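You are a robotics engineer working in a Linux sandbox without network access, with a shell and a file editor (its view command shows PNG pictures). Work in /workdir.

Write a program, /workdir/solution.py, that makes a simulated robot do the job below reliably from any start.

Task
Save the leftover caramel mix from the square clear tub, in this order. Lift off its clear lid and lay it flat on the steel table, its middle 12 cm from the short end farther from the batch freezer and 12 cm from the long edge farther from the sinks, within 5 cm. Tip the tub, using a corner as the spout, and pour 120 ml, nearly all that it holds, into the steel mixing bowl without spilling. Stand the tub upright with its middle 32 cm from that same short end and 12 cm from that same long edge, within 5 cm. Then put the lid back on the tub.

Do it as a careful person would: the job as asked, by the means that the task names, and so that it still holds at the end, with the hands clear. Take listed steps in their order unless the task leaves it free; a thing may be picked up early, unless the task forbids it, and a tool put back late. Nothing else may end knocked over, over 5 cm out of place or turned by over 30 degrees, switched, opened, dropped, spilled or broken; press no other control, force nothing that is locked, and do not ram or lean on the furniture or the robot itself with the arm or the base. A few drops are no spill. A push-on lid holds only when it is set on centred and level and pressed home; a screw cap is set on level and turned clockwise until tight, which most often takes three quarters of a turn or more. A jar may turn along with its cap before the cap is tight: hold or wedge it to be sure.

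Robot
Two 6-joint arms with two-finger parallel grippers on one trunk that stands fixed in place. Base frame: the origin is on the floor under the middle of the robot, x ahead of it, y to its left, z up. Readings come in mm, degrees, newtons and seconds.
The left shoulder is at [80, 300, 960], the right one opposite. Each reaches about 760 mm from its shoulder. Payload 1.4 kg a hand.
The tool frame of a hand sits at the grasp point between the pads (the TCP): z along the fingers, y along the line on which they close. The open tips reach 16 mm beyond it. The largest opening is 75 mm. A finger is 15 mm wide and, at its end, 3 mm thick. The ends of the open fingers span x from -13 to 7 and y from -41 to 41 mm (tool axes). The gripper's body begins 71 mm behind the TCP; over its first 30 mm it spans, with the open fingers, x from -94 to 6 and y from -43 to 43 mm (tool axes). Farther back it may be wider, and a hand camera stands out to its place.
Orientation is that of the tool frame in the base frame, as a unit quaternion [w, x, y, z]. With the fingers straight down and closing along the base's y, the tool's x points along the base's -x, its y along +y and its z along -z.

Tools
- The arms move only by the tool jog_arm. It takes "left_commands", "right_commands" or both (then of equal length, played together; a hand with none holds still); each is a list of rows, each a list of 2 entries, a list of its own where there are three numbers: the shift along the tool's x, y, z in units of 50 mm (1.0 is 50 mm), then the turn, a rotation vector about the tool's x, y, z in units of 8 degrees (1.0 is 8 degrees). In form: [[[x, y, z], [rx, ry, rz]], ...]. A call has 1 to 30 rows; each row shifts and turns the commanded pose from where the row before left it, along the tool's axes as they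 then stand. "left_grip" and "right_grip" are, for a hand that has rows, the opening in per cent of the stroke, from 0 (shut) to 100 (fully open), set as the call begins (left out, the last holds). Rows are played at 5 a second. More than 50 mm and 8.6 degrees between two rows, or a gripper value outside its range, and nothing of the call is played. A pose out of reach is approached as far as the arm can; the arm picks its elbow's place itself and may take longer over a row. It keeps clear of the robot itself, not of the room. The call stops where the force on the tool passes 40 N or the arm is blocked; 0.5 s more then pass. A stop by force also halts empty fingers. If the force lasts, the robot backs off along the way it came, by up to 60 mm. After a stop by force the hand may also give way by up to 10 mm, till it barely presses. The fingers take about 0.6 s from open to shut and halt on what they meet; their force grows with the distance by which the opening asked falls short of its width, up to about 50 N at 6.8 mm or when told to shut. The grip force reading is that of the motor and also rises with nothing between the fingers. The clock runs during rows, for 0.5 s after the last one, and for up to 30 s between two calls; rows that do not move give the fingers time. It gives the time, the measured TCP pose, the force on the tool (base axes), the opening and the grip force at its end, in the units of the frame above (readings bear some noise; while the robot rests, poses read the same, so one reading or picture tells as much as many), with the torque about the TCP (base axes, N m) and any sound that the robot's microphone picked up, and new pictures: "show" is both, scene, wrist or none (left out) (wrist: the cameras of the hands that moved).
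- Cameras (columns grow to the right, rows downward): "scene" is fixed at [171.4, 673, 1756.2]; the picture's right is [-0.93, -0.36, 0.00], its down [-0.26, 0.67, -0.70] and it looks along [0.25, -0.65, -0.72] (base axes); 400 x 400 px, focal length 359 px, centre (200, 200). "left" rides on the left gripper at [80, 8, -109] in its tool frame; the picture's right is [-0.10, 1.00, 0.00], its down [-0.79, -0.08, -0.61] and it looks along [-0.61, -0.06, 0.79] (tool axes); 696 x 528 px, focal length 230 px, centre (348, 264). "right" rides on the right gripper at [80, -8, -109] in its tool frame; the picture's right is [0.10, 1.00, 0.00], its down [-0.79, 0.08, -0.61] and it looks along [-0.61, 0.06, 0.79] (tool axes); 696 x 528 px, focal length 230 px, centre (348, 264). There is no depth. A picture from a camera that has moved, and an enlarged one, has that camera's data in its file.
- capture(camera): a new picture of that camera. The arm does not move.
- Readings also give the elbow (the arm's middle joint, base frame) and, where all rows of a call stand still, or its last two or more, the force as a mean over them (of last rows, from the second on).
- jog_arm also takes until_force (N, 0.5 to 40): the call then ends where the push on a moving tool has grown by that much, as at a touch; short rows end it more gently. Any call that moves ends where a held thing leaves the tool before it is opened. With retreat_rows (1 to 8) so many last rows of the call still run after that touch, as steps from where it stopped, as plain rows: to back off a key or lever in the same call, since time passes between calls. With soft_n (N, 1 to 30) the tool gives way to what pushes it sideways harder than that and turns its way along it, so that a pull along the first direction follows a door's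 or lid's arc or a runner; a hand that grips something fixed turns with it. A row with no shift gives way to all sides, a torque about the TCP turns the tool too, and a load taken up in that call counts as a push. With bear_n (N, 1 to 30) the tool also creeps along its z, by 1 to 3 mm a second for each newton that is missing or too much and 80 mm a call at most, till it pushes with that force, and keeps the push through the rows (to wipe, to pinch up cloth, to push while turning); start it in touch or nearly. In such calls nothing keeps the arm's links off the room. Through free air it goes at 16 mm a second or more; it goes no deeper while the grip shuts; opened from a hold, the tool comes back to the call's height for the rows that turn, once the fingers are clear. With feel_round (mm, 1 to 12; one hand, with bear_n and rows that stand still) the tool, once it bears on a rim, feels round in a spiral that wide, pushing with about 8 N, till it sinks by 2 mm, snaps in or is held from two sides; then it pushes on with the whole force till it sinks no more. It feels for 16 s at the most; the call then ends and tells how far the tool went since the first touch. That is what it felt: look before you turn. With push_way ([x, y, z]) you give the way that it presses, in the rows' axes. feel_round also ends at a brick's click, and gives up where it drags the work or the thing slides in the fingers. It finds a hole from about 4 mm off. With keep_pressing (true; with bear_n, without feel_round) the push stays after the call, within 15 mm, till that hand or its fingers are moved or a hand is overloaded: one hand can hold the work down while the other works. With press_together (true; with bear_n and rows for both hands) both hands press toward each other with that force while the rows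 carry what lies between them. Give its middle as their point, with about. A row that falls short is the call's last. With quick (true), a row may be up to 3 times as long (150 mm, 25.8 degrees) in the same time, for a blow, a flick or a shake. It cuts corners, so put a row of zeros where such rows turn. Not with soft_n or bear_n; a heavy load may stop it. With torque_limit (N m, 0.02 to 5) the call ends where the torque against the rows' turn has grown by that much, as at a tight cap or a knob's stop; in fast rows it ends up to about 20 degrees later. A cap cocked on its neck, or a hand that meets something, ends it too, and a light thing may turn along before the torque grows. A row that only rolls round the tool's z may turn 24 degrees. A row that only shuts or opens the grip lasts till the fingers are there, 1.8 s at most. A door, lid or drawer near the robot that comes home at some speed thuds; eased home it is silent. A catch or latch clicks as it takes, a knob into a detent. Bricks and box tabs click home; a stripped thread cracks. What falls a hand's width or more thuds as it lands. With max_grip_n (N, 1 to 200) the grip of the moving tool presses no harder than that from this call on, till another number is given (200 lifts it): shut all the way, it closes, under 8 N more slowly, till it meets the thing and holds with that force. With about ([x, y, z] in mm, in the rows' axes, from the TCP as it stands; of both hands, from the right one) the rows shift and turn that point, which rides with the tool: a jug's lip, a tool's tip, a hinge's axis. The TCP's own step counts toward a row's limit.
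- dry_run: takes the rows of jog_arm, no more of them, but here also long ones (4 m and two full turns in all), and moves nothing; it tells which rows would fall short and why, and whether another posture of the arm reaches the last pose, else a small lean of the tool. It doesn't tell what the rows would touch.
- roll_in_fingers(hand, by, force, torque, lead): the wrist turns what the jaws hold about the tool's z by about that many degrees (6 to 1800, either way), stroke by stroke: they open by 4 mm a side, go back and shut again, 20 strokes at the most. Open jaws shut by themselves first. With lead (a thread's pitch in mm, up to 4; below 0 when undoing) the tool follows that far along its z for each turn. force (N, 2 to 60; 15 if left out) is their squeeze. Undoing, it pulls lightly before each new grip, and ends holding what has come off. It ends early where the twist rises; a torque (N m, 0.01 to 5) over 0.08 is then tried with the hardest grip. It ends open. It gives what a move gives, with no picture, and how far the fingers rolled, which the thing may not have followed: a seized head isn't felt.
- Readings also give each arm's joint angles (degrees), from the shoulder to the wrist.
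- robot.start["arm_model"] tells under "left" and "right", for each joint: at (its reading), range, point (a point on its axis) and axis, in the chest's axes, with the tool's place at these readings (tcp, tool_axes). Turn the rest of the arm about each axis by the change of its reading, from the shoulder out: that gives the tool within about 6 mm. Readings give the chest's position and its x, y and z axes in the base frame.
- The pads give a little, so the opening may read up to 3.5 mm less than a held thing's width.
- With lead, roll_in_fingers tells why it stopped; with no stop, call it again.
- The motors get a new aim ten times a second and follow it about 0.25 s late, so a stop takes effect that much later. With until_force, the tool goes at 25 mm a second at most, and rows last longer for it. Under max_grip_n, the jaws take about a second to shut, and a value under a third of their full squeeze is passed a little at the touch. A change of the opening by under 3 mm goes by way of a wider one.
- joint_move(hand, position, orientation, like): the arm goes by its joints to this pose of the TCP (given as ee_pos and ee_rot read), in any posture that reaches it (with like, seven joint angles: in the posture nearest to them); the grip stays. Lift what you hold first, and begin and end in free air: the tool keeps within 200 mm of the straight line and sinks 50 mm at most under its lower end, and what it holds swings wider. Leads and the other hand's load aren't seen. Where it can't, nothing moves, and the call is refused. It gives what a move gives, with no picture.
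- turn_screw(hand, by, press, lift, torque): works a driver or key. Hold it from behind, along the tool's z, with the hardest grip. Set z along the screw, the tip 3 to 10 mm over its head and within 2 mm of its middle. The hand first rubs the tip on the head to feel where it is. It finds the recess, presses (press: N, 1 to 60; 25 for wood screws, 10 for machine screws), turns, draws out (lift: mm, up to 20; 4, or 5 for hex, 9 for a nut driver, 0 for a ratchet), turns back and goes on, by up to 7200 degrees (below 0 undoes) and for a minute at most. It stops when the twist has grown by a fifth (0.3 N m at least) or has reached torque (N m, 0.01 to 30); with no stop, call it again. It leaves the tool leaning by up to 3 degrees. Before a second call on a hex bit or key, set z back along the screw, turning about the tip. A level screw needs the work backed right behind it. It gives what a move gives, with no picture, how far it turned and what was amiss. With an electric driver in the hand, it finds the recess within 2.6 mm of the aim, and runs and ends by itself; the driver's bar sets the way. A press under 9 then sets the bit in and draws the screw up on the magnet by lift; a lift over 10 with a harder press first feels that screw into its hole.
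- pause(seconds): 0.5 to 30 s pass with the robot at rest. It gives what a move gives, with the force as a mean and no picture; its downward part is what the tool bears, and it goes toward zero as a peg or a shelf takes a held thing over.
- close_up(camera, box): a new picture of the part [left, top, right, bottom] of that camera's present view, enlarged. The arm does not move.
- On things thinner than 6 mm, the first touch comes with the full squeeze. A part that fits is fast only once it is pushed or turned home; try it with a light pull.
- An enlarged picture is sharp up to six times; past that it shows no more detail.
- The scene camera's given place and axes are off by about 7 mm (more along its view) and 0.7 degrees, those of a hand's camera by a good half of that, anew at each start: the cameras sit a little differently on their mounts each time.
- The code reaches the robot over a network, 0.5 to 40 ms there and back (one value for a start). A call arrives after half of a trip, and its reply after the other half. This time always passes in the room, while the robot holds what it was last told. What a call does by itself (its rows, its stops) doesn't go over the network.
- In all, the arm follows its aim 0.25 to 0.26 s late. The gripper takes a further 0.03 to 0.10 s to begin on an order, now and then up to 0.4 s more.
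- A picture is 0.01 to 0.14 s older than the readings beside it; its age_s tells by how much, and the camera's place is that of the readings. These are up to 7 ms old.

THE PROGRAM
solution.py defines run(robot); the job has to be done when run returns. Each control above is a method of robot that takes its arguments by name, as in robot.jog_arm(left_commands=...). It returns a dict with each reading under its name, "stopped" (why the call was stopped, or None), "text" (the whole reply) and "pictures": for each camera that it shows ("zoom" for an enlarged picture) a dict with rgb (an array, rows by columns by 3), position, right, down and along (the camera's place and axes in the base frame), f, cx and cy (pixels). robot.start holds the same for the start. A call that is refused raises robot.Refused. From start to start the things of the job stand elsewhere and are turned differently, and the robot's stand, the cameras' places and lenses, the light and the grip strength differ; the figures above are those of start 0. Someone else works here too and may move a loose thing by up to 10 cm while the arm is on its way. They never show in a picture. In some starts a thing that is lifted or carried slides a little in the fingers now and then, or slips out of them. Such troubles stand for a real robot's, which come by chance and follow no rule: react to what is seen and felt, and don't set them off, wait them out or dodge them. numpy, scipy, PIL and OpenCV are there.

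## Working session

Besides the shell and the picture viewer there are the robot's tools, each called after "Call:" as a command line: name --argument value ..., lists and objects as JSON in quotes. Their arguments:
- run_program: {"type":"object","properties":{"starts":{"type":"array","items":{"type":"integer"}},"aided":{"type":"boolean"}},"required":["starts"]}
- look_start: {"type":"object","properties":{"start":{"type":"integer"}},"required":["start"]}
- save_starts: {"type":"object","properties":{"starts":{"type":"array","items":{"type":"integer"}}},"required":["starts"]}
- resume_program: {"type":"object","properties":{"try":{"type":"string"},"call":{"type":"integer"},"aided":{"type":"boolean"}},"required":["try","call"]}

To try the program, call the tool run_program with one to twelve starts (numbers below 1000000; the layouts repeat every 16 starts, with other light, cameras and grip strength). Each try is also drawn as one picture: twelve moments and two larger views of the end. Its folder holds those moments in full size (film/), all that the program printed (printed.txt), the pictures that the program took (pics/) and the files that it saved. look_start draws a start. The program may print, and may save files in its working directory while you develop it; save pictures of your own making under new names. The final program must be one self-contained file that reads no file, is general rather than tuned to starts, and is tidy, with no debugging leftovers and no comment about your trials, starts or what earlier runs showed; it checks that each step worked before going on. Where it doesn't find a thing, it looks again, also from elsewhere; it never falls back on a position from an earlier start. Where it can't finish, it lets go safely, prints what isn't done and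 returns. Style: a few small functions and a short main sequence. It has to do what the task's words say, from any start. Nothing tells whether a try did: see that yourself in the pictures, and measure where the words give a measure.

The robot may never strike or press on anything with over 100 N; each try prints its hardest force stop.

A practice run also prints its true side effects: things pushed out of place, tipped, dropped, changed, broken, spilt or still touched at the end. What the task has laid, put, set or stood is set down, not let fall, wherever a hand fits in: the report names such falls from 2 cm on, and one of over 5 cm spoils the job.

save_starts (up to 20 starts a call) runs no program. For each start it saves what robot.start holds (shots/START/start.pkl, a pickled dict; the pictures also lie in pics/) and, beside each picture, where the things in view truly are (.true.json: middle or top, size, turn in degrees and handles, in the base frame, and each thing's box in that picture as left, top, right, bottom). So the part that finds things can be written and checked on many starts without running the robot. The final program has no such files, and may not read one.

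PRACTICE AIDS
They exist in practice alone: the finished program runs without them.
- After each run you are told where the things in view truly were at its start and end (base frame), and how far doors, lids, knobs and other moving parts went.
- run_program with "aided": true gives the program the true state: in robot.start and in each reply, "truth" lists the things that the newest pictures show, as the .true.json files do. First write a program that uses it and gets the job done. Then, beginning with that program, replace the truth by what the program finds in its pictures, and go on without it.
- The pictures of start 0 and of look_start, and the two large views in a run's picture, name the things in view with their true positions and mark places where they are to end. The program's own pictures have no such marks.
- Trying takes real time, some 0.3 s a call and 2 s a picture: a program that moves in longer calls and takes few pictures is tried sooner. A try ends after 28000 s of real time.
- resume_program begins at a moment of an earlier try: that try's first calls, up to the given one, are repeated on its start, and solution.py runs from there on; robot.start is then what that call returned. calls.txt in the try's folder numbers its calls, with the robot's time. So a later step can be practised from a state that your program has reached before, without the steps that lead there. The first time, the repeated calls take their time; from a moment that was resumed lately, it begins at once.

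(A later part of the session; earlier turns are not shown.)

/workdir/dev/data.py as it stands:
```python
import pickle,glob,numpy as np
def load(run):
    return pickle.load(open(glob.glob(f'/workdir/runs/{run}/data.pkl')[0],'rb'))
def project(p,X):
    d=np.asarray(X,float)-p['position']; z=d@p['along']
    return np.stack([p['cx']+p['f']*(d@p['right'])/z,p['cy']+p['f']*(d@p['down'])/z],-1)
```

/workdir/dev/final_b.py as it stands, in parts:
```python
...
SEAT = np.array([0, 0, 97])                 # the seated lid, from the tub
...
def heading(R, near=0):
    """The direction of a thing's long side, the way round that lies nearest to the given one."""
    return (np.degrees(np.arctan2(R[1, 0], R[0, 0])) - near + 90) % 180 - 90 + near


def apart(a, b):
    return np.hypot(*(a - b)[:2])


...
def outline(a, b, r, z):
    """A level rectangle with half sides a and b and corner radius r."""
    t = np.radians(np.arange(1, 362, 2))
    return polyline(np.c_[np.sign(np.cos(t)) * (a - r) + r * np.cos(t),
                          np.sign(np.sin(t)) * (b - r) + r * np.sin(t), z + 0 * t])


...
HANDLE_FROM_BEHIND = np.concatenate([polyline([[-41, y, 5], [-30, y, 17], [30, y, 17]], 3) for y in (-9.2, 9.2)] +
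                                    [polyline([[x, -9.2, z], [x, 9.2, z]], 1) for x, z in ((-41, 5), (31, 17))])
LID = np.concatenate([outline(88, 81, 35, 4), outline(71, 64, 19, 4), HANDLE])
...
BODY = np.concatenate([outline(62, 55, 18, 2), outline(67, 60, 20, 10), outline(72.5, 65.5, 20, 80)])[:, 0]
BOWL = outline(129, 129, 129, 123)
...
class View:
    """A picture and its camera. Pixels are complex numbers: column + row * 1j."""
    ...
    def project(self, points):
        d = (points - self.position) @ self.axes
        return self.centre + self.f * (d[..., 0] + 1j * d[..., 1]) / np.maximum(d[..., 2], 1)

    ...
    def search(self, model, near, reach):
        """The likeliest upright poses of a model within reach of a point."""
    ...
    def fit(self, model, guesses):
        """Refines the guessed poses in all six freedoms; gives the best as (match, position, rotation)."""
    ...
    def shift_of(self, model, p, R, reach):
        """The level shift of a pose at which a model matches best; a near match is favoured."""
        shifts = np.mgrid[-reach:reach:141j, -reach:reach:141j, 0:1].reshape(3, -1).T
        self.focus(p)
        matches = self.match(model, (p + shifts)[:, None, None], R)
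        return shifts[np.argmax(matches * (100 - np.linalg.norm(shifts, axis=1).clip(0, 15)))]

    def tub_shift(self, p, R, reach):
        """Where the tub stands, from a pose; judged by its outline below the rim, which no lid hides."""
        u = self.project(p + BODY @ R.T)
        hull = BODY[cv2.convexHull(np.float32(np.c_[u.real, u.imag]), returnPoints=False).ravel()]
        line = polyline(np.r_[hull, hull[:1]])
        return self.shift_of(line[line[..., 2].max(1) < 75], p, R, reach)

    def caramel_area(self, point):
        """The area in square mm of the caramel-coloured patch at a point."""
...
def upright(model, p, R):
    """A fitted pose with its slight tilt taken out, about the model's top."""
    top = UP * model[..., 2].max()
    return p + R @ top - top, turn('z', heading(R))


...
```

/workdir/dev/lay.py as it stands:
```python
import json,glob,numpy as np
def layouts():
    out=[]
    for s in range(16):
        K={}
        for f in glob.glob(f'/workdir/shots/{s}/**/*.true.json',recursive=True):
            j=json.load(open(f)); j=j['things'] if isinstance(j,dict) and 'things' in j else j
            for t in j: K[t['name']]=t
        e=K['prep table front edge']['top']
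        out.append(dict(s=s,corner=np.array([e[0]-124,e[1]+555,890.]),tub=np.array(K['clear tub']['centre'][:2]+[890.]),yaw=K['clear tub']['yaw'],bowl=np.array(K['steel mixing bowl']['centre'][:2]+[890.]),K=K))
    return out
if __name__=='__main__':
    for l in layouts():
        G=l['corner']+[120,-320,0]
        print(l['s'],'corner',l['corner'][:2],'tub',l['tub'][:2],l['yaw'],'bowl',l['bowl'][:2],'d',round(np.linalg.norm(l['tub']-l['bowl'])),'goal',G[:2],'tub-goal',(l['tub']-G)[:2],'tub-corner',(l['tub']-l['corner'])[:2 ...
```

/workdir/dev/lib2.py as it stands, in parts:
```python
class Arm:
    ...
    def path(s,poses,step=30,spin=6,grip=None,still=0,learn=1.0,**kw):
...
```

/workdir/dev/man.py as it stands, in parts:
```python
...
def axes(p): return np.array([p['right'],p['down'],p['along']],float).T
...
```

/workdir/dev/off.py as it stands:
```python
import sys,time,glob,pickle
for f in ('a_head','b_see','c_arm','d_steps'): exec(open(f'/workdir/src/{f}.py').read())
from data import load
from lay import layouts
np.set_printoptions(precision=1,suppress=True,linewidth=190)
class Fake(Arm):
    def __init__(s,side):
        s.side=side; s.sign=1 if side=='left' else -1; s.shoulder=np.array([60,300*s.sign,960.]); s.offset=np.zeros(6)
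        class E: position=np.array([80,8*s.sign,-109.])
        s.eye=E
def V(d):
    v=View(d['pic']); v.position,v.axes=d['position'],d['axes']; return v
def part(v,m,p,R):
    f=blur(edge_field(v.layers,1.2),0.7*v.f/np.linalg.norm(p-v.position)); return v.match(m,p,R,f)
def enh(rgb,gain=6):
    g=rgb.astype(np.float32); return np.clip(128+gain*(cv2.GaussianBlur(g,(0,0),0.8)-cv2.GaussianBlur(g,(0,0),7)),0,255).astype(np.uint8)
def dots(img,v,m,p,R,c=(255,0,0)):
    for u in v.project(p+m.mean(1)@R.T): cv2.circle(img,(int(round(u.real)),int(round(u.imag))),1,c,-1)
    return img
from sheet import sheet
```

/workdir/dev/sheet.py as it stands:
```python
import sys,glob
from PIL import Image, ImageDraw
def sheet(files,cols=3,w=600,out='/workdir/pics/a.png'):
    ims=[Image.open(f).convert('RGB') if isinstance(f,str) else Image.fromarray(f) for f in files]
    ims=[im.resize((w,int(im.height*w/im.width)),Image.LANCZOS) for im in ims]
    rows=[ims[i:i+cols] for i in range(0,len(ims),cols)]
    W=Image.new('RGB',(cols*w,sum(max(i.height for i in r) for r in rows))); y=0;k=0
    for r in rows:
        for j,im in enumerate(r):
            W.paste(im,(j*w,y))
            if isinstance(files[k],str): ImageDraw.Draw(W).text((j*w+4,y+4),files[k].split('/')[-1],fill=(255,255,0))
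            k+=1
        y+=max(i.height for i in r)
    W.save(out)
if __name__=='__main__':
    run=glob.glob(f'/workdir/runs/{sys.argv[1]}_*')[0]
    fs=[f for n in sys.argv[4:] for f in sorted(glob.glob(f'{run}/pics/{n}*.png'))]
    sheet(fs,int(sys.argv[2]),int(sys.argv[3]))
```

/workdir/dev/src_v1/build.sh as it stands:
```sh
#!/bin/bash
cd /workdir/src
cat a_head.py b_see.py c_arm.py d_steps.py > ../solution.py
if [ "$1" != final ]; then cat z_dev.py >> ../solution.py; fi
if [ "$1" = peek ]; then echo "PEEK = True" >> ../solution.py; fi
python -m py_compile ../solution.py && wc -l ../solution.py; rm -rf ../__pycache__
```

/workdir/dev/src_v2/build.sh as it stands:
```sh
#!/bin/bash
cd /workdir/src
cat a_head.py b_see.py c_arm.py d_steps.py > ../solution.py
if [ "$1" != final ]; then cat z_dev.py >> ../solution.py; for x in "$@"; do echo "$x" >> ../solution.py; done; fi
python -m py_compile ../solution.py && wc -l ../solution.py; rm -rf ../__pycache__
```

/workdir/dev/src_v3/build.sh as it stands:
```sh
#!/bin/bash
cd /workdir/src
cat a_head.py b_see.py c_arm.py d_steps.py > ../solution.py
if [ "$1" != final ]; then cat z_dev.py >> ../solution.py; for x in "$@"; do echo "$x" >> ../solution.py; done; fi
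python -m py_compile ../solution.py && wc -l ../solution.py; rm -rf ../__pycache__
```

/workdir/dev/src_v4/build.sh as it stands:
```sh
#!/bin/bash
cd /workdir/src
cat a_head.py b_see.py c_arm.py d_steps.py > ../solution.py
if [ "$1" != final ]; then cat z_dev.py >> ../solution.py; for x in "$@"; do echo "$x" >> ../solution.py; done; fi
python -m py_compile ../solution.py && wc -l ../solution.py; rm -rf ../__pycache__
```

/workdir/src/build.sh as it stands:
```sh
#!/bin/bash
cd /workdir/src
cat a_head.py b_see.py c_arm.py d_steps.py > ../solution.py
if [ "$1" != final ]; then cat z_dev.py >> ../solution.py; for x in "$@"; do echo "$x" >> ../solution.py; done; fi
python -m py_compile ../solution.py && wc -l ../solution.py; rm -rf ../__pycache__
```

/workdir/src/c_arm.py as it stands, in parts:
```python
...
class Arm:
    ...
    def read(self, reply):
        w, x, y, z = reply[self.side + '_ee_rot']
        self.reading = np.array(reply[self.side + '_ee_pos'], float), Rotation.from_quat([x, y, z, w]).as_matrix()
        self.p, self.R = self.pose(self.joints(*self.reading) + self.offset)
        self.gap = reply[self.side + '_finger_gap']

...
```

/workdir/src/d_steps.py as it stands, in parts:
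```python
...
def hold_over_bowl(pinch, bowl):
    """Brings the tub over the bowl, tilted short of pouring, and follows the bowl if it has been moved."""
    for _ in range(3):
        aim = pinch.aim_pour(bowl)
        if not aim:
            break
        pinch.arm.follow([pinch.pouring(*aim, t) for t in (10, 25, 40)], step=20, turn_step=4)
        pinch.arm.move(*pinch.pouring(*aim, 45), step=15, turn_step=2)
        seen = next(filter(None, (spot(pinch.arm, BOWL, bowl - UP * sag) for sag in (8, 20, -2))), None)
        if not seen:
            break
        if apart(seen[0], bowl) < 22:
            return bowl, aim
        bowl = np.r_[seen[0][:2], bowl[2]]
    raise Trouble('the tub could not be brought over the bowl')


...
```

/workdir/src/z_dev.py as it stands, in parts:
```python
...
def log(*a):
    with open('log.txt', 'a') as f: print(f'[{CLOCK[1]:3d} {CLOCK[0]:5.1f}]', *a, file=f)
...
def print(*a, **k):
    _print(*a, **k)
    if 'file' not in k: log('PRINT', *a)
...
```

View /workdir/runs/030_start310/film.png

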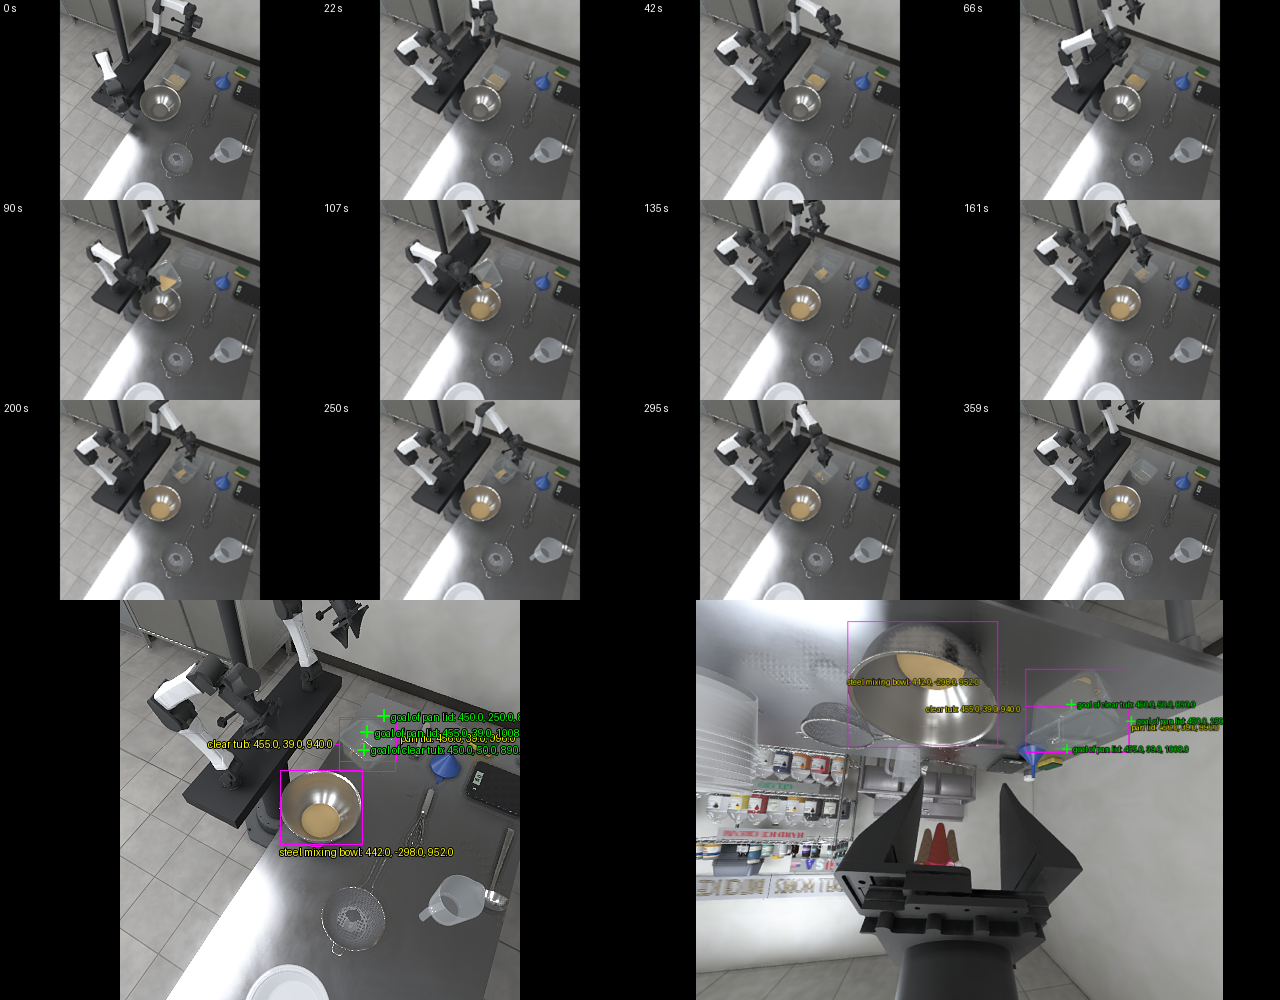

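```bash
cd /workdir && sed -i 's/for sag in (8, 20, -2)/for sag in (8, 18, 0)/' src/d_steps.py && cd dev && cat > t50.py <<'E'
import re,os,numpy as np
E=[]
for run in sorted(os.listdir('../runs')):
    if run[:3] not in ('022','024','025','027','028','031') or not os.path.exists(f'../runs/{run}/log.txt'): continue
    out=[];first=None
    for l in open(f'../runs/{run}/log.txt'):
        m=re.search(r'(TRUE seat_lid|SEATED [\d.]+) pan l \[(.*?)\] y(-?\d+) t(\d+) \| clear \[(.*?)\] y(-?\d+)',l)
        if not m: continue
        a,b=np.array(eval(m[2])),np.array(eval(m[5])); e=(a-b)[:2]; dy=(int(m[3])-int(m[6])+90)%180-90
        if m[1].startswith('TRUE'):
            if first is None: first=(e,dy)
        else:
            out.append(f"{first and first[0]} y{first and first[1]} -> {e} y{dy} z{a[2]} {m[1][7:]}"); 
            if first: E.append([*first[0],first[1]])
            first=None
    if out: print(run,' || '.join(out))
E=np.array(E); print(E.mean(0),E.std(0))
E
python t50.py; for d in ../runs/026* ../runs/030*; do echo -n "$(basename $d) $(wc -l < $d/calls.txt); "; done
```

```text
027_start208 [-2  1] y-1 -> [1 0] y0 z996 1.5
027_start212 [0 2] y0 -> [ 0 -1] y0 z996 1.1
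027_start213 [-2 -8] y-1 -> [ 1 -2] y0 z996 2.5
027_start217 [1 0] y0 -> [ 1 -2] y0 z996 2.1
028_start12 [2 1] y0 -> [0 0] y0 z996 1.1
028_start216 [ 0 -2] y0 -> [ 0 -1] y0 z996 2.5
028_start28 [-1 -2] y-1 -> [ 0 -1] y0 z996 2.1
028_start8 [ 0 -2] y-1 -> [0 1] y0 z996 1.8
031_start305 [-6 -6] y0 -> [1 0] y0 z996 1.8
031_start310 [-1 -5] y0 -> [1 1] y0 z996 1.8
031_start313 [ 0 -1] y0 -> [ 0 -2] y0 z996 1.5
[-0.81818182 -2.         -0.36363636] [1.99171839 3.01511345 0.48104569]
026_start208 215; 026_start209 135; 026_start210 164; 026_start211 147; 026_start212 203; 026_start213 206; 026_start214 139; 026_start215 141; 026_start216 141; 026_start217 216; 026_start218 142; 026_start219 190; 030_start304 165; 030_start305 131; 030_start306 164; 030_start307 143; 030_start308 148; 030_start309 138; 030_start310 288; 030_start311 137; 030_start312 139; 030_start313 257; 030_start314 165; 030_start315 170; 
```

```bash
cd /workdir/runs/030_start310 && head -3 calls.txt | cut -c1-200; grep -n close_up calls.txt | awk '{print $1}' | cut -d: -f2 | tr '\n' ' '; echo; ls pics/*.png | xargs -n1 basename | sed 's/.png//; s/_zoom//' | tr '\n' ' '; cd /workdir/dev; cat > t51.py <<'E'
exec(open('off.py').read())
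import json,os
from PIL import Image
run=sys.argv[1]
fs=sorted(glob.glob(f'/workdir/runs/{run}/pics/*_zoom.json'))
J=[json.load(open(f)) for f in fs]; ims=[]
for i in range(1,len(fs)):
    n=int(os.path.basename(fs[i])[:3])
    if n>150 and np.allclose(J[i]['position'],J[i-1]['position'],atol=0.6):
        im=np.array(Image.open(fs[i][:-4]+'png').convert('RGB')); cv2.putText(im,str(n),(10,40),0,1.2,(255,0,0),2); ims.append(im); print(n,np.round(J[i]['position']))
sheet(ims,3,600)
E
python t51.py 030_start310
```

```text
1 2.2 s jog_arm
2 5.2 s jog_arm
3 6.9 s jog_arm
17 19 21 47 49 51 53 55 56 58 64 72 97 99 101 103 105 125 132 133 135 137 162 164 166 168 184 185 186 188 190 192 214 221 222 224 226 251 253 255 257 278 285 286 
000_left 000_right 000_scene 005_right 007_right 010_right 013_left 016_left 018_left 021 023 025 056 059 061 063 066 067 069 077 086 099_right 118 120 122 125 127 149 158 159 161 163 191 193 195 198 215 216 217 220 222 224 248 256 257 259 261 288 290 292 294 316 324 325 159 [ 231.  188. 1206.]
216 [ 250.  273. 1176.]
217 [ 250.  273. 1176.]
325 [ 235.  180. 1209.]
```

View /workdir/pics/a.png

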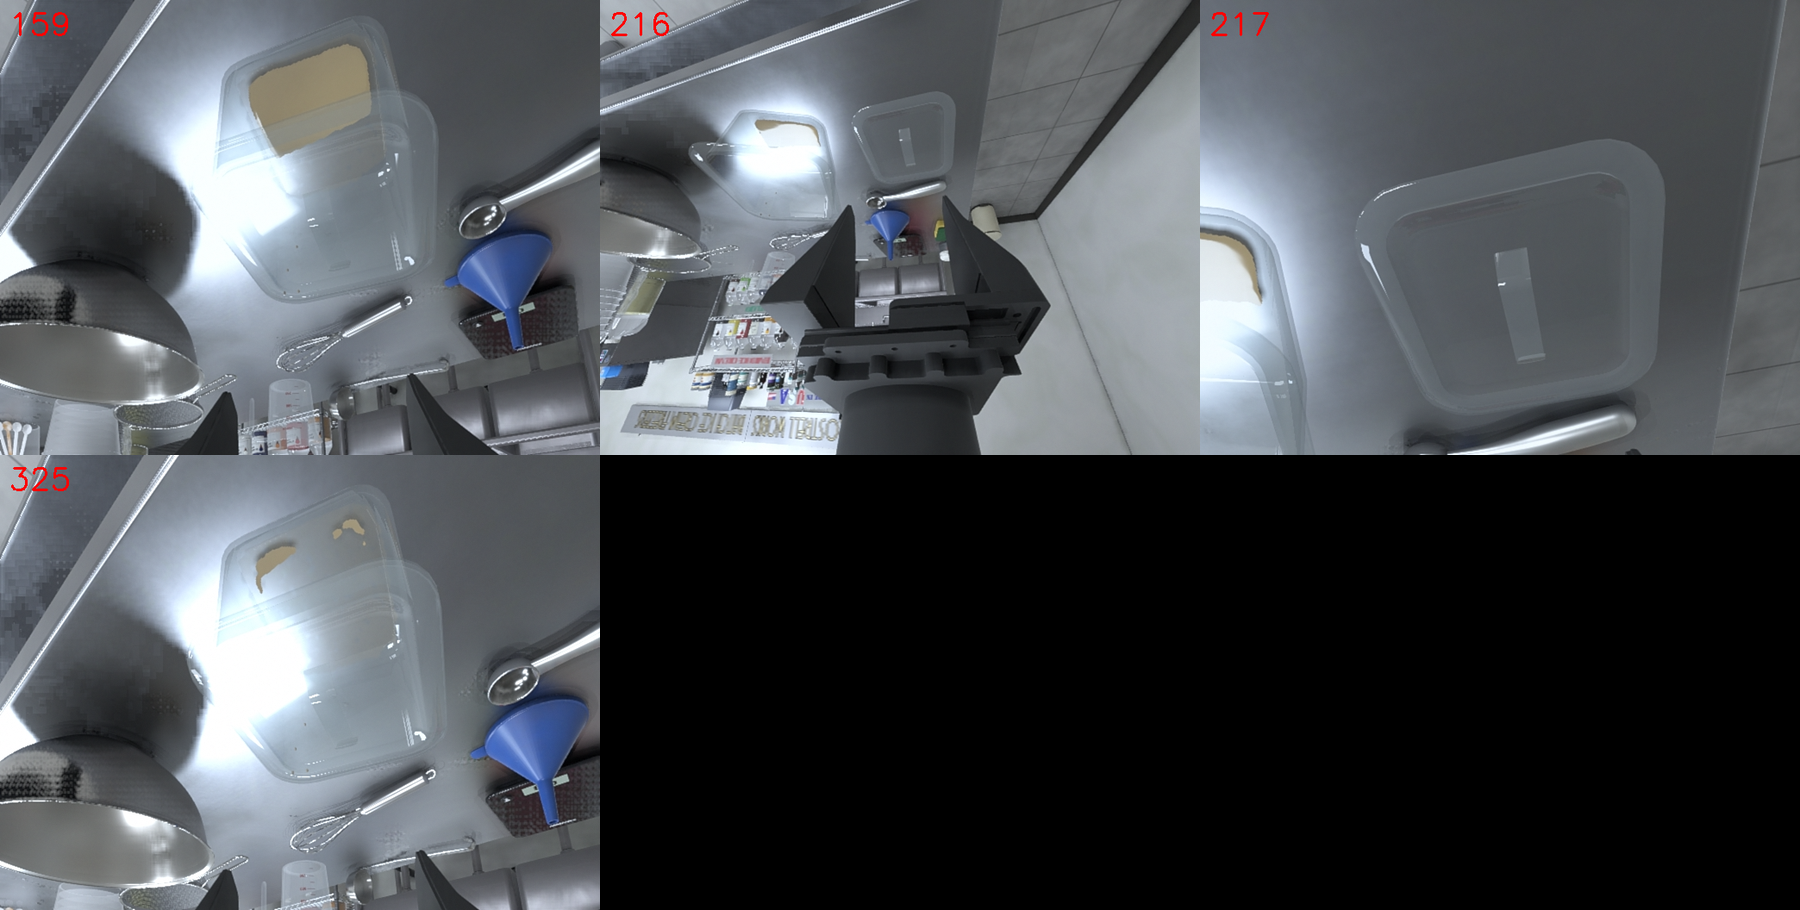

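```bash
cd /workdir/dev; cat > t52.py <<'E'
exec(open('off.py').read())
import json
from PIL import Image
def pic(run,n):
    f=f'/workdir/runs/{run}/pics/{n:03d}_zoom'; j=json.load(open(f+'.json')); j['rgb']=np.array(Image.open(f+'.png').convert('RGB')); return j
d=[e for e in load('031_start310') if e['who']=='offset'][-1]; raw=View(d['pic']); C=raw.axes.T@d['axes']; t=raw.axes.T@(d['position']-raw.position)
def W(n):
    v=View(pic('030_start310',n)); v.position=v.position+v.axes@t; v.axes=v.axes@C; return v
ims=[]
for a,b in ((158,159),(256,257),(324,325)):
    v=W(a); m,p,R=v.fit(LID,v.search(LID,np.array([450,50,988.]),120)); p,R=upright(LID,p,R); tub=p-SEAT,R
    v=W(b); h,s=v.shift_of(HANDLE_FROM_BEHIND,p,R,35),v.tub_shift(*tub,35); print(a,round(m,2),p,round(heading(R)),h,s,round(apart(h,s),1))
    ims.append(enh(v.rgb,8)); ims.append(dots(dots(enh(v.rgb,8),v,HANDLE_FROM_BEHIND,p+h,R),v,BODY[:,None],tub[0]+s,R,(0,0,255)))
sheet([i[:380,180:560].copy() for i in ims[::2]+ims[1::2]],3,560)
E
python t52.py
```

```text
158 0.5 [449.5  61.  989.7] -19 [-29.   11.5   0. ] [-0.5  0.   0. ] 30.7
256 0.42 [465.9  51.  989.3] -21 [-2.5  0.5  0. ] [-14.5   4.5   0. ] 12.6
324 0.49 [452.7  45.8 989. ] -18 [0.5 0.  0. ] [-1.  0.  0.] 1.5
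```

View /workdir/pics/a.png

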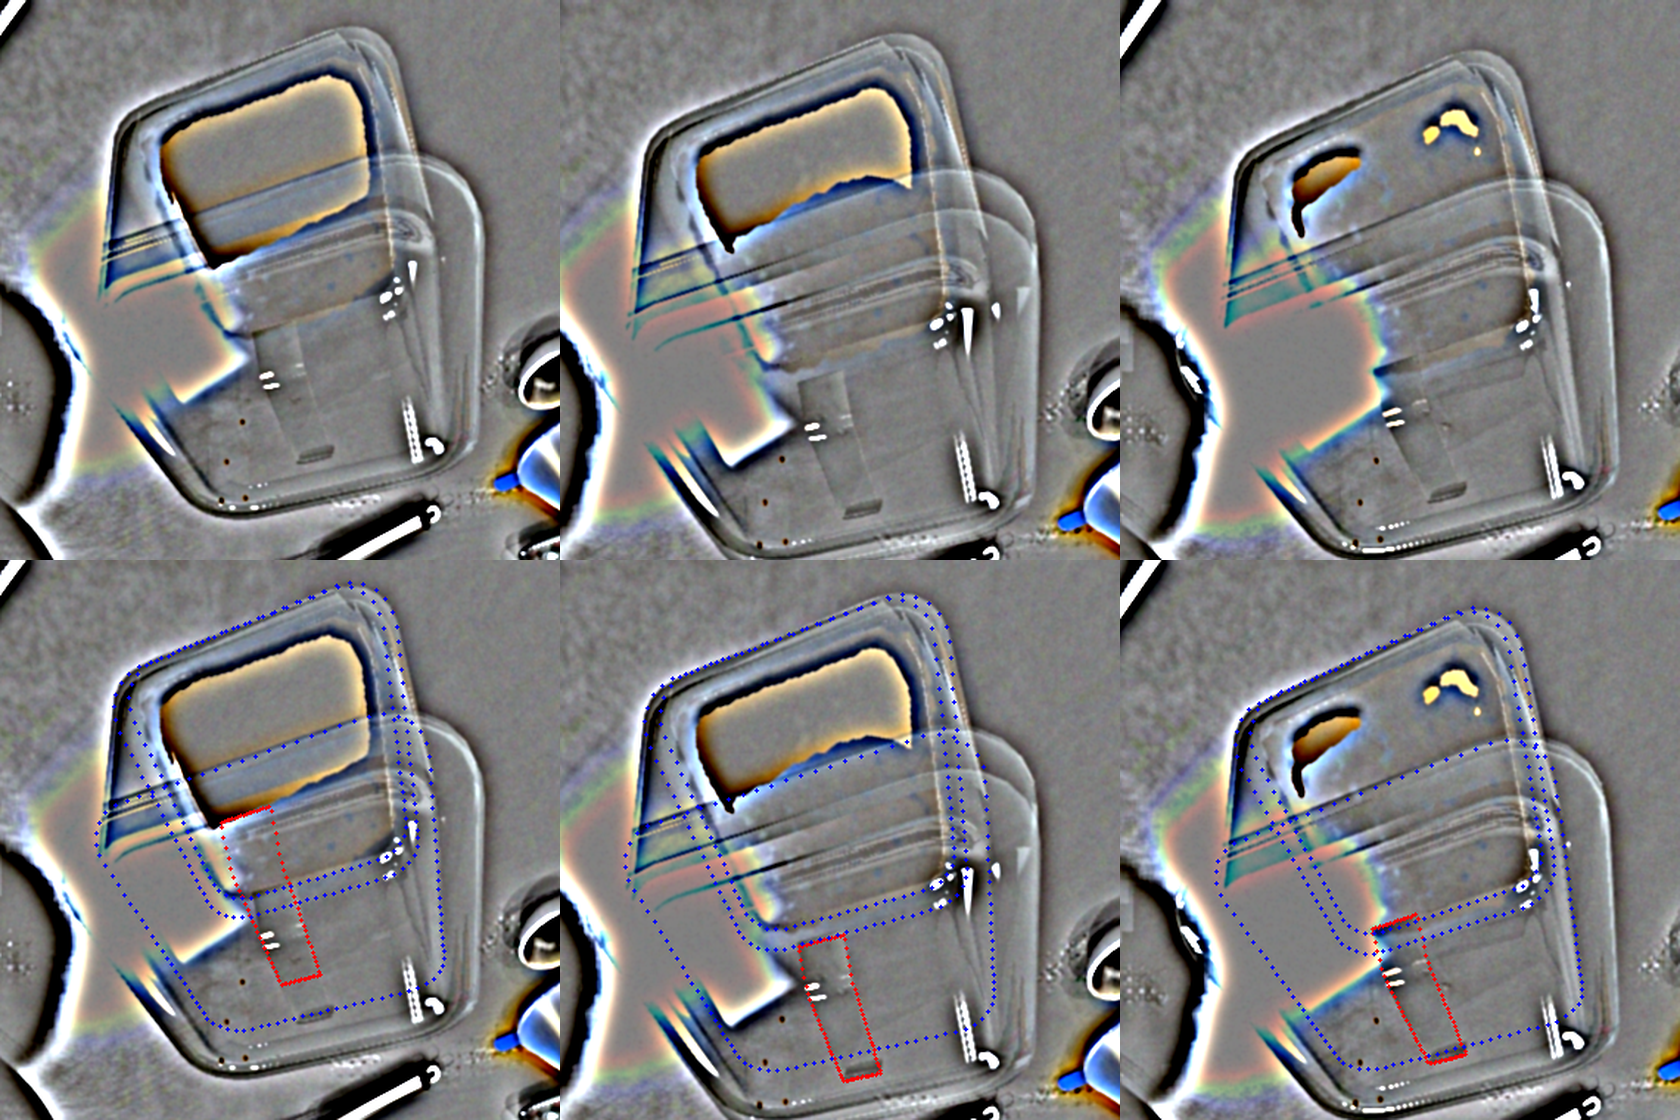

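```bash
cd /workdir && src/build.sh final && awk 'length>120{print FILENAME": "FNR": "length}' solution.py; cp solution.py dev/final_c.py; diff dev/final_b.py solution.py
```

```text
922 ../solution.py
375c375
<             if not free and before - self.p[2] < step / 4:
---
>             if not free and step == 4 and before - self.p[2] < 1:
583c583
<     arm.follow([(at, R) for at in [p, *circle, p]], learn=0)
---
>     arm.follow([(at, R) for at in [p, *circle, p] if arm.room((at, R)) > -1], learn=0)
691c691
<         seen = spot(pinch.arm, BOWL, bowl)
---
>         seen = next(filter(None, (spot(pinch.arm, BOWL, bowl - UP * sag) for sag in (8, 18, 0))), None)
```

Call:
run_program --starts '[412,413,414,415,416,417,418,419,420,421,422,423]'

```text
start 412: the program ran to its end; ended at 218 s after 161 calls; force stops 0; side effects: none; picture: runs/032_start412/film.png
truly, at the start (base frame, mm): pan lid middle [566.0, -16.0, 996.0], turned -82.0 degrees; prep table front edge top [504.0, -135.0, 890.0], turned -90.0 degrees; clear tub middle [566.0, -16.0, 940.0], turned -82.0 degrees; steel mixing bowl middle [490.0, -297.0, 952.0], turned -175.0 degrees; ice cream scoop middle [675.0, 260.0, 903.0], turned -86.0 degrees
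truly, at the end (base frame, mm): pan lid middle [505.0, 107.0, 996.0], turned -43.0 degrees; prep table front edge top [504.0, -135.0, 890.0], turned -90.0 degrees; clear tub middle [505.0, 109.0, 940.0], turned -43.0 degrees; steel mixing bowl middle [490.0, -297.0, 952.0], turned -175.0 degrees
truly, parts that move: kitchen scale tare button slides from 0 (shut) to 2 (open) mm: -0 at the start, -0 to -0 on the way, -0 at the end
Done.

start 413: the program ran to its end; ended at 211 s after 165 calls; force stops 0; side effects: none; picture: runs/032_start413/film.png
truly, at the start (base frame, mm): pan lid middle [515.0, 88.0, 996.0], turned 175.0 degrees; prep table front edge top [454.0, -85.0, 890.0], turned -90.0 degrees; clear tub middle [515.0, 88.0, 940.0], turned 175.0 degrees; steel mixing bowl middle [445.0, -277.0, 952.0], turned 178.0 degrees; ice cream scoop middle [625.0, 310.0, 903.0], turned -86.0 degrees
truly, at the end (base frame, mm): pan lid middle [454.0, 150.0, 996.0], turned 160.0 degrees; prep table front edge top [454.0, -85.0, 890.0], turned -90.0 degrees; clear tub middle [454.0, 152.0, 940.0], turned 160.0 degrees; steel mixing bowl middle [445.0, -277.0, 952.0], turned 178.0 degrees
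truly, parts that move: kitchen scale tare button slides from 0 (shut) to 2 (open) mm: -0 at the start, -0 to -0 on the way, -0 at the end
Trouble: the left hand missed its hold
Done.

start 414: the program ran to its end; ended at 253 s after 197 calls; force stops 0; side effects: none; picture: runs/032_start414/film.png
truly, at the start (base frame, mm): pan lid middle [459.0, -5.0, 996.0], turned 175.0 degrees; prep table front edge top [504.0, -135.0, 890.0], turned -90.0 degrees; clear tub middle [459.0, -5.0, 940.0], turned 175.0 degrees; steel mixing bowl middle [530.0, -240.0, 952.0], turned -90.0 degrees; ice cream scoop middle [675.0, 260.0, 903.0], turned -86.0 degrees
truly, at the end (base frame, mm): pan lid middle [502.0, 105.0, 996.0], turned 161.0 degrees; prep table front edge top [504.0, -135.0, 890.0], turned -90.0 degrees; clear tub middle [501.0, 104.0, 940.0], turned 161.0 degrees; steel mixing bowl middle [531.0, -242.0, 952.0], turned -91.0 degrees
truly, parts that move: kitchen scale tare button slides from 0 (shut) to 2 (open) mm: -0 at the start, -0 to -0 on the way, -0 at the end
Trouble: the left arm stopped: stopped in row 7 (left hand): the held thing left the tool; the commanded pose is now the measured one
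Trouble: the left arm stopped: stopped in row 4 (left hand): the held thing left the tool; the commanded pose is now the measured one
Done.

start 415: the program ran to its end; ended at 183 s after 137 calls; force stops 0; side effects: none; picture: runs/032_start415/film.png
truly, at the start (base frame, mm): pan lid middle [617.0, 35.0, 996.0], turned -174.0 degrees; prep table front edge top [504.0, -135.0, 890.0], turned -90.0 degrees; clear tub middle [617.0, 35.0, 940.0], turned -174.0 degrees; steel mixing bowl middle [530.0, -240.0, 952.0], turned -90.0 degrees; ice cream scoop middle [675.0, 260.0, 903.0], turned -86.0 degrees
truly, at the end (base frame, mm): pan lid middle [505.0, 109.0, 996.0], turned 157.0 degrees; prep table front edge top [504.0, -135.0, 890.0], turned -90.0 degrees; clear tub middle [504.0, 111.0, 940.0], turned 157.0 degrees; steel mixing bowl middle [530.0, -240.0, 952.0], turned -90.0 degrees
truly, parts that move: kitchen scale tare button slides from 0 (shut) to 2 (open) mm: -0 at the start, -0 to -0 on the way, -0 at the end
Done.

start 416: the program ran to its end; ended at 234 s after 168 calls; force stops 0; side effects: none; picture: runs/032_start416/film.png
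truly, at the start (base frame, mm): pan lid middle [514.0, 12.0, 996.0], turned -8.0 degrees; prep table front edge top [504.0, -135.0, 890.0], turned -90.0 degrees; clear tub middle [514.0, 12.0, 940.0], turned -9.0 degrees; steel mixing bowl middle [530.0, -240.0, 952.0], turned -90.0 degrees; ice cream scoop middle [675.0, 260.0, 903.0], turned -86.0 degrees
truly, at the end (base frame, mm): pan lid middle [516.0, 84.0, 996.0], turned -30.0 degrees; prep table front edge top [504.0, -135.0, 890.0], turned -90.0 degrees; clear tub middle [516.0, 85.0, 940.0], turned -30.0 degrees; steel mixing bowl middle [530.0, -240.0, 952.0], turned -90.0 degrees
truly, parts that move: kitchen scale tare button slides from 0 (shut) to 2 (open) mm: -0 at the start, -0 to -0 on the way, -0 at the end
Done.

start 417: the program ran to its end; ended at 265 s after 194 calls; force stops 0; side effects: none; picture: runs/032_start417/film.png
truly, at the start (base frame, mm): pan lid middle [594.0, 71.0, 996.0], turned -178.0 degrees; prep table front edge top [654.0, -85.0, 890.0], turned -90.0 degrees; clear tub middle [594.0, 71.0, 940.0], turned -178.0 degrees; steel mixing bowl middle [639.0, -260.0, 952.0], turned -83.0 degrees; ice cream scoop middle [825.0, 310.0, 903.0], turned -86.0 degrees
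truly, at the end (base frame, mm): pan lid middle [642.0, 135.0, 996.0], turned 167.0 degrees; prep table front edge top [654.0, -85.0, 890.0], turned -90.0 degrees; clear tub middle [640.0, 134.0, 940.0], turned 167.0 degrees; steel mixing bowl middle [639.0, -260.0, 952.0], turned -83.0 degrees
truly, parts that move: kitchen scale tare button slides from 0 (shut) to 2 (open) mm: -0 at the start, -0 to -0 on the way, -0 at the end
Trouble: the left arm stopped: stopped in row 4 (left hand): the held thing left the tool; the commanded pose is now the measured one
Done.

start 418: the program ran to its end; ended at 248 s after 186 calls; force stops 0; side effects: none; picture: runs/032_start418/film.png
truly, at the start (base frame, mm): pan lid middle [509.0, -10.0, 996.0], turned -178.0 degrees; prep table front edge top [504.0, -135.0, 890.0], turned -90.0 degrees; clear tub middle [509.0, -10.0, 940.0], turned -178.0 degrees; steel mixing bowl middle [530.0, -240.0, 952.0], turned -90.0 degrees; ice cream scoop middle [675.0, 260.0, 903.0], turned -86.0 degrees
truly, at the end (base frame, mm): pan lid middle [498.0, 105.0, 996.0], turned 162.0 degrees; prep table front edge top [504.0, -135.0, 890.0], turned -90.0 degrees; clear tub middle [497.0, 107.0, 940.0], turned 162.0 degrees; steel mixing bowl middle [530.0, -240.0, 952.0], turned -90.0 degrees
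truly, parts that move: kitchen scale tare button slides from 0 (shut) to 2 (open) mm: -0 at the start, -0 to -0 on the way, -0 at the end
Trouble: the left hand missed its hold
Done.

start 419: the program ran to its end; ended at 200 s after 148 calls; force stops 0; side effects: none; picture: runs/032_start419/film.png
truly, at the start (base frame, mm): pan lid middle [560.0, 54.0, 996.0], turned 175.0 degrees; prep table front edge top [454.0, -135.0, 890.0], turned -90.0 degrees; clear tub middle [560.0, 54.0, 940.0], turned 175.0 degrees; steel mixing bowl middle [440.0, -279.0, 952.0], turned -89.0 degrees; ice cream scoop middle [625.0, 260.0, 903.0], turned -86.0 degrees
truly, at the end (base frame, mm): pan lid middle [464.0, 101.0, 996.0], turned 157.0 degrees; prep table front edge top [454.0, -135.0, 890.0], turned -90.0 degrees; clear tub middle [463.0, 103.0, 940.0], turned 157.0 degrees; steel mixing bowl middle [440.0, -279.0, 952.0], turned -89.0 degrees
truly, parts that move: kitchen scale tare button slides from 0 (shut) to 2 (open) mm: -0 at the start, -0 to -0 on the way, -0 at the end
Done.

start 420: the program ran to its end; ended at 238 s after 174 calls; force stops 0; side effects: none; picture: runs/032_start420/film.png
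truly, at the start (base frame, mm): pan lid middle [589.0, -56.0, 996.0], turned -10.0 degrees; prep table front edge top [604.0, -135.0, 890.0], turned -90.0 degrees; clear tub middle [589.0, -56.0, 940.0], turned -10.0 degrees; steel mixing bowl middle [586.0, -355.0, 952.0], turned 5.0 degrees; ice cream scoop middle [775.0, 260.0, 903.0], turned -86.0 degrees
truly, at the end (base frame, mm): pan lid middle [596.0, 104.0, 996.0], turned -22.0 degrees; prep table front edge top [604.0, -135.0, 890.0], turned -90.0 degrees; clear tub middle [597.0, 105.0, 940.0], turned -22.0 degrees; steel mixing bowl middle [586.0, -355.0, 952.0], turned 5.0 degrees
Trouble: the left hand lost what it held
Done.

start 421: the program ran to its end; ended at 187 s after 139 calls; force stops 0; side effects: none; picture: runs/032_start421/film.png
truly, at the start (base frame, mm): pan lid middle [558.0, 53.0, 996.0], turned 4.0 degrees; prep table front edge top [454.0, -135.0, 890.0], turned -90.0 degrees; clear tub middle [558.0, 53.0, 940.0], turned 4.0 degrees; steel mixing bowl middle [439.0, -251.0, 952.0], turned -7.0 degrees; ice cream scoop middle [625.0, 260.0, 903.0], turned -86.0 degrees
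truly, at the end (base frame, mm): pan lid middle [458.0, 104.0, 996.0], turned -20.0 degrees; prep table front edge top [454.0, -135.0, 890.0], turned -90.0 degrees; clear tub middle [457.0, 105.0, 940.0], turned -21.0 degrees; steel mixing bowl middle [439.0, -251.0, 952.0], turned -7.0 degrees
truly, parts that move: kitchen scale tare button slides from 0 (shut) to 2 (open) mm: -0 at the start, -0 to -0 on the way, -0 at the end
Done.

start 422: the program ran to its end; ended at 263 s after 208 calls; force stops 0; side effects: none; picture: runs/032_start422/film.png
truly, at the start (base frame, mm): pan lid middle [430.0, -33.0, 996.0], turned 172.0 degrees; prep table front edge top [454.0, -185.0, 890.0], turned -90.0 degrees; clear tub middle [430.0, -33.0, 940.0], turned 172.0 degrees; steel mixing bowl middle [442.0, -298.0, 952.0], turned -91.0 degrees; ice cream scoop middle [625.0, 210.0, 903.0], turned -86.0 degrees
truly, at the end (base frame, mm): pan lid middle [446.0, 43.0, 996.0], turned 162.0 degrees; prep table front edge top [454.0, -185.0, 890.0], turned -90.0 degrees; clear tub middle [445.0, 43.0, 940.0], turned 162.0 degrees; steel mixing bowl middle [442.0, -298.0, 952.0], turned -92.0 degrees
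truly, parts that move: kitchen scale tare button slides from 0 (shut) to 2 (open) mm: -0 at the start, -0 to -0 on the way, -0 at the end
Done.

start 423: the program ran to its end; ended at 252 s after 183 calls; force stops 0; side effects: none; picture: runs/032_start423/film.png
truly, at the start (base frame, mm): pan lid middle [452.0, 83.0, 996.0], turned 173.0 degrees; clear tub middle [452.0, 83.0, 940.0], turned 173.0 degrees; steel mixing bowl middle [485.0, -267.0, 952.0], turned 95.0 degrees; ice cream scoop middle [675.0, 310.0, 903.0], turned -86.0 degrees
truly, at the end (base frame, mm): pan lid middle [491.0, 134.0, 996.0], turned 159.0 degrees; prep table front edge top [504.0, -85.0, 890.0], turned -90.0 degrees; clear tub middle [490.0, 135.0, 940.0], turned 159.0 degrees; steel mixing bowl middle [485.0, -267.0, 952.0], turned 95.0 degrees
truly, parts that move: kitchen scale tare button slides from 0 (shut) to 2 (open) mm: -0 at the start, -0 to -0 on the way, -0 at the end
Trouble: the right hand lost what it held
Trouble: the right hand cannot reach [ 300.   97. 1133.]
Done.
```

```bash
cd /workdir/dev; cat > chk.py <<'E'
"""Independent check from the scene film: the lid's place on the table during the pour, and the pool in the bowl at the end."""
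exec(open('off.py').read())
import json,os,re
from PIL import Image
L=layouts(); ims=[]
for d in sorted(glob.glob(f'/workdir/runs/{sys.argv[1]}_*')):
    s=int(d.split('start')[1]); l=L[s%16]; goal=l['corner']+[120,-120,0]
    j=json.load(open(d+'/pics/000_scene.json')); fs=sorted(glob.glob(d+'/film/*.png'))
    T=[int(re.search(r'_(\d+)s',f)[1]) for f in fs]
    pour=float(next(x for x in open(d+'/calls.txt') if 'pause' in x).split()[1])
    def view(f): return View(dict(j,rgb=np.array(Image.open(f).convert('RGB'))))
    v0=view(fs[0]); b=v0.shift_of(BOWL,l['bowl'],np.eye(3),25)
    k=int(np.argmin([abs(t-pour+5) for t in T])); v=view(fs[k])
    m,p,R=v.fit(LID,v.search(LID,goal+b,70)); p=p+(v.position-p)*(890-p[2])/(v.position[2]-p[2])
    ve=view(fs[-1]); area=ve.caramel_area(l['bowl']+[0,0,25])
    print(s,f'frame {T[k]} s (pour {pour:.0f})','lid match',round(m,2),'off goal',(p-b-goal)[:2],'pool in bowl',round(area))
    def crop(v,c,r):
        u=v.project(c); h=int(r*v.f/np.linalg.norm(c-v.position)); return cv2.resize(cv2.getRectSubPix(v.rgb,(2*h,2*h),(u.real,u.imag)),(260,260),interpolation=cv2.INTER_CUBIC),u,130/h
    im,u,z=crop(v,goal+b,170); im=np.clip((im-im.mean())*2+110,0,255).astype(np.uint8)
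    for q in (v.project(goal+b+outline(50,50,50,0)[:,0])-u)*z: cv2.circle(im,(int(130+q.real),int(130+q.imag)),1,(255,0,0),-1)
    cv2.putText(im,str(s),(5,22),0,0.7,(255,255,0),2)
    ims+=[im,crop(ve,(l['bowl']+l['corner']+[120,-320,100])/2,330)[0]]
sheet(ims,6,260)
E
python chk.py 032
```

```text
412 frame 138 s (pour 138) lid match 0.38 off goal [-67.2 -68.1] pool in bowl 0
413 frame 102 s (pour 102) lid match 0.34 off goal [-22.3 -48. ] pool in bowl 0
414 frame 112 s (pour 106) lid match 0.34 off goal [-61.   45.4] pool in bowl 0
415 frame 106 s (pour 106) lid match 0.31 off goal [-66.2 -12.9] pool in bowl 0
416 frame 122 s (pour 136) lid match 0.31 off goal [-11.4 -29.7] pool in bowl 0
417 frame 114 s (pour 109) lid match 0.3 off goal [-13.7 -30.4] pool in bowl 0
418 frame 124 s (pour 139) lid match 0.32 off goal [-14.3  -2.3] pool in bowl 0
419 frame 93 s (pour 101) lid match 0.34 off goal [ 31.2 -78.4] pool in bowl 0
420 frame 98 s (pour 107) lid match 0.35 off goal [-78.2 -35.7] pool in bowl 0
421 frame 89 s (pour 104) lid match 0.37 off goal [-42.5  20.8] pool in bowl 0
422 frame 89 s (pour 103) lid match 0.36 off goal [18.5 18.2] pool in bowl 0
423 frame 127 s (pour 134) lid match 0.33 off goal [-17.4  30.6] pool in bowl 0
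```

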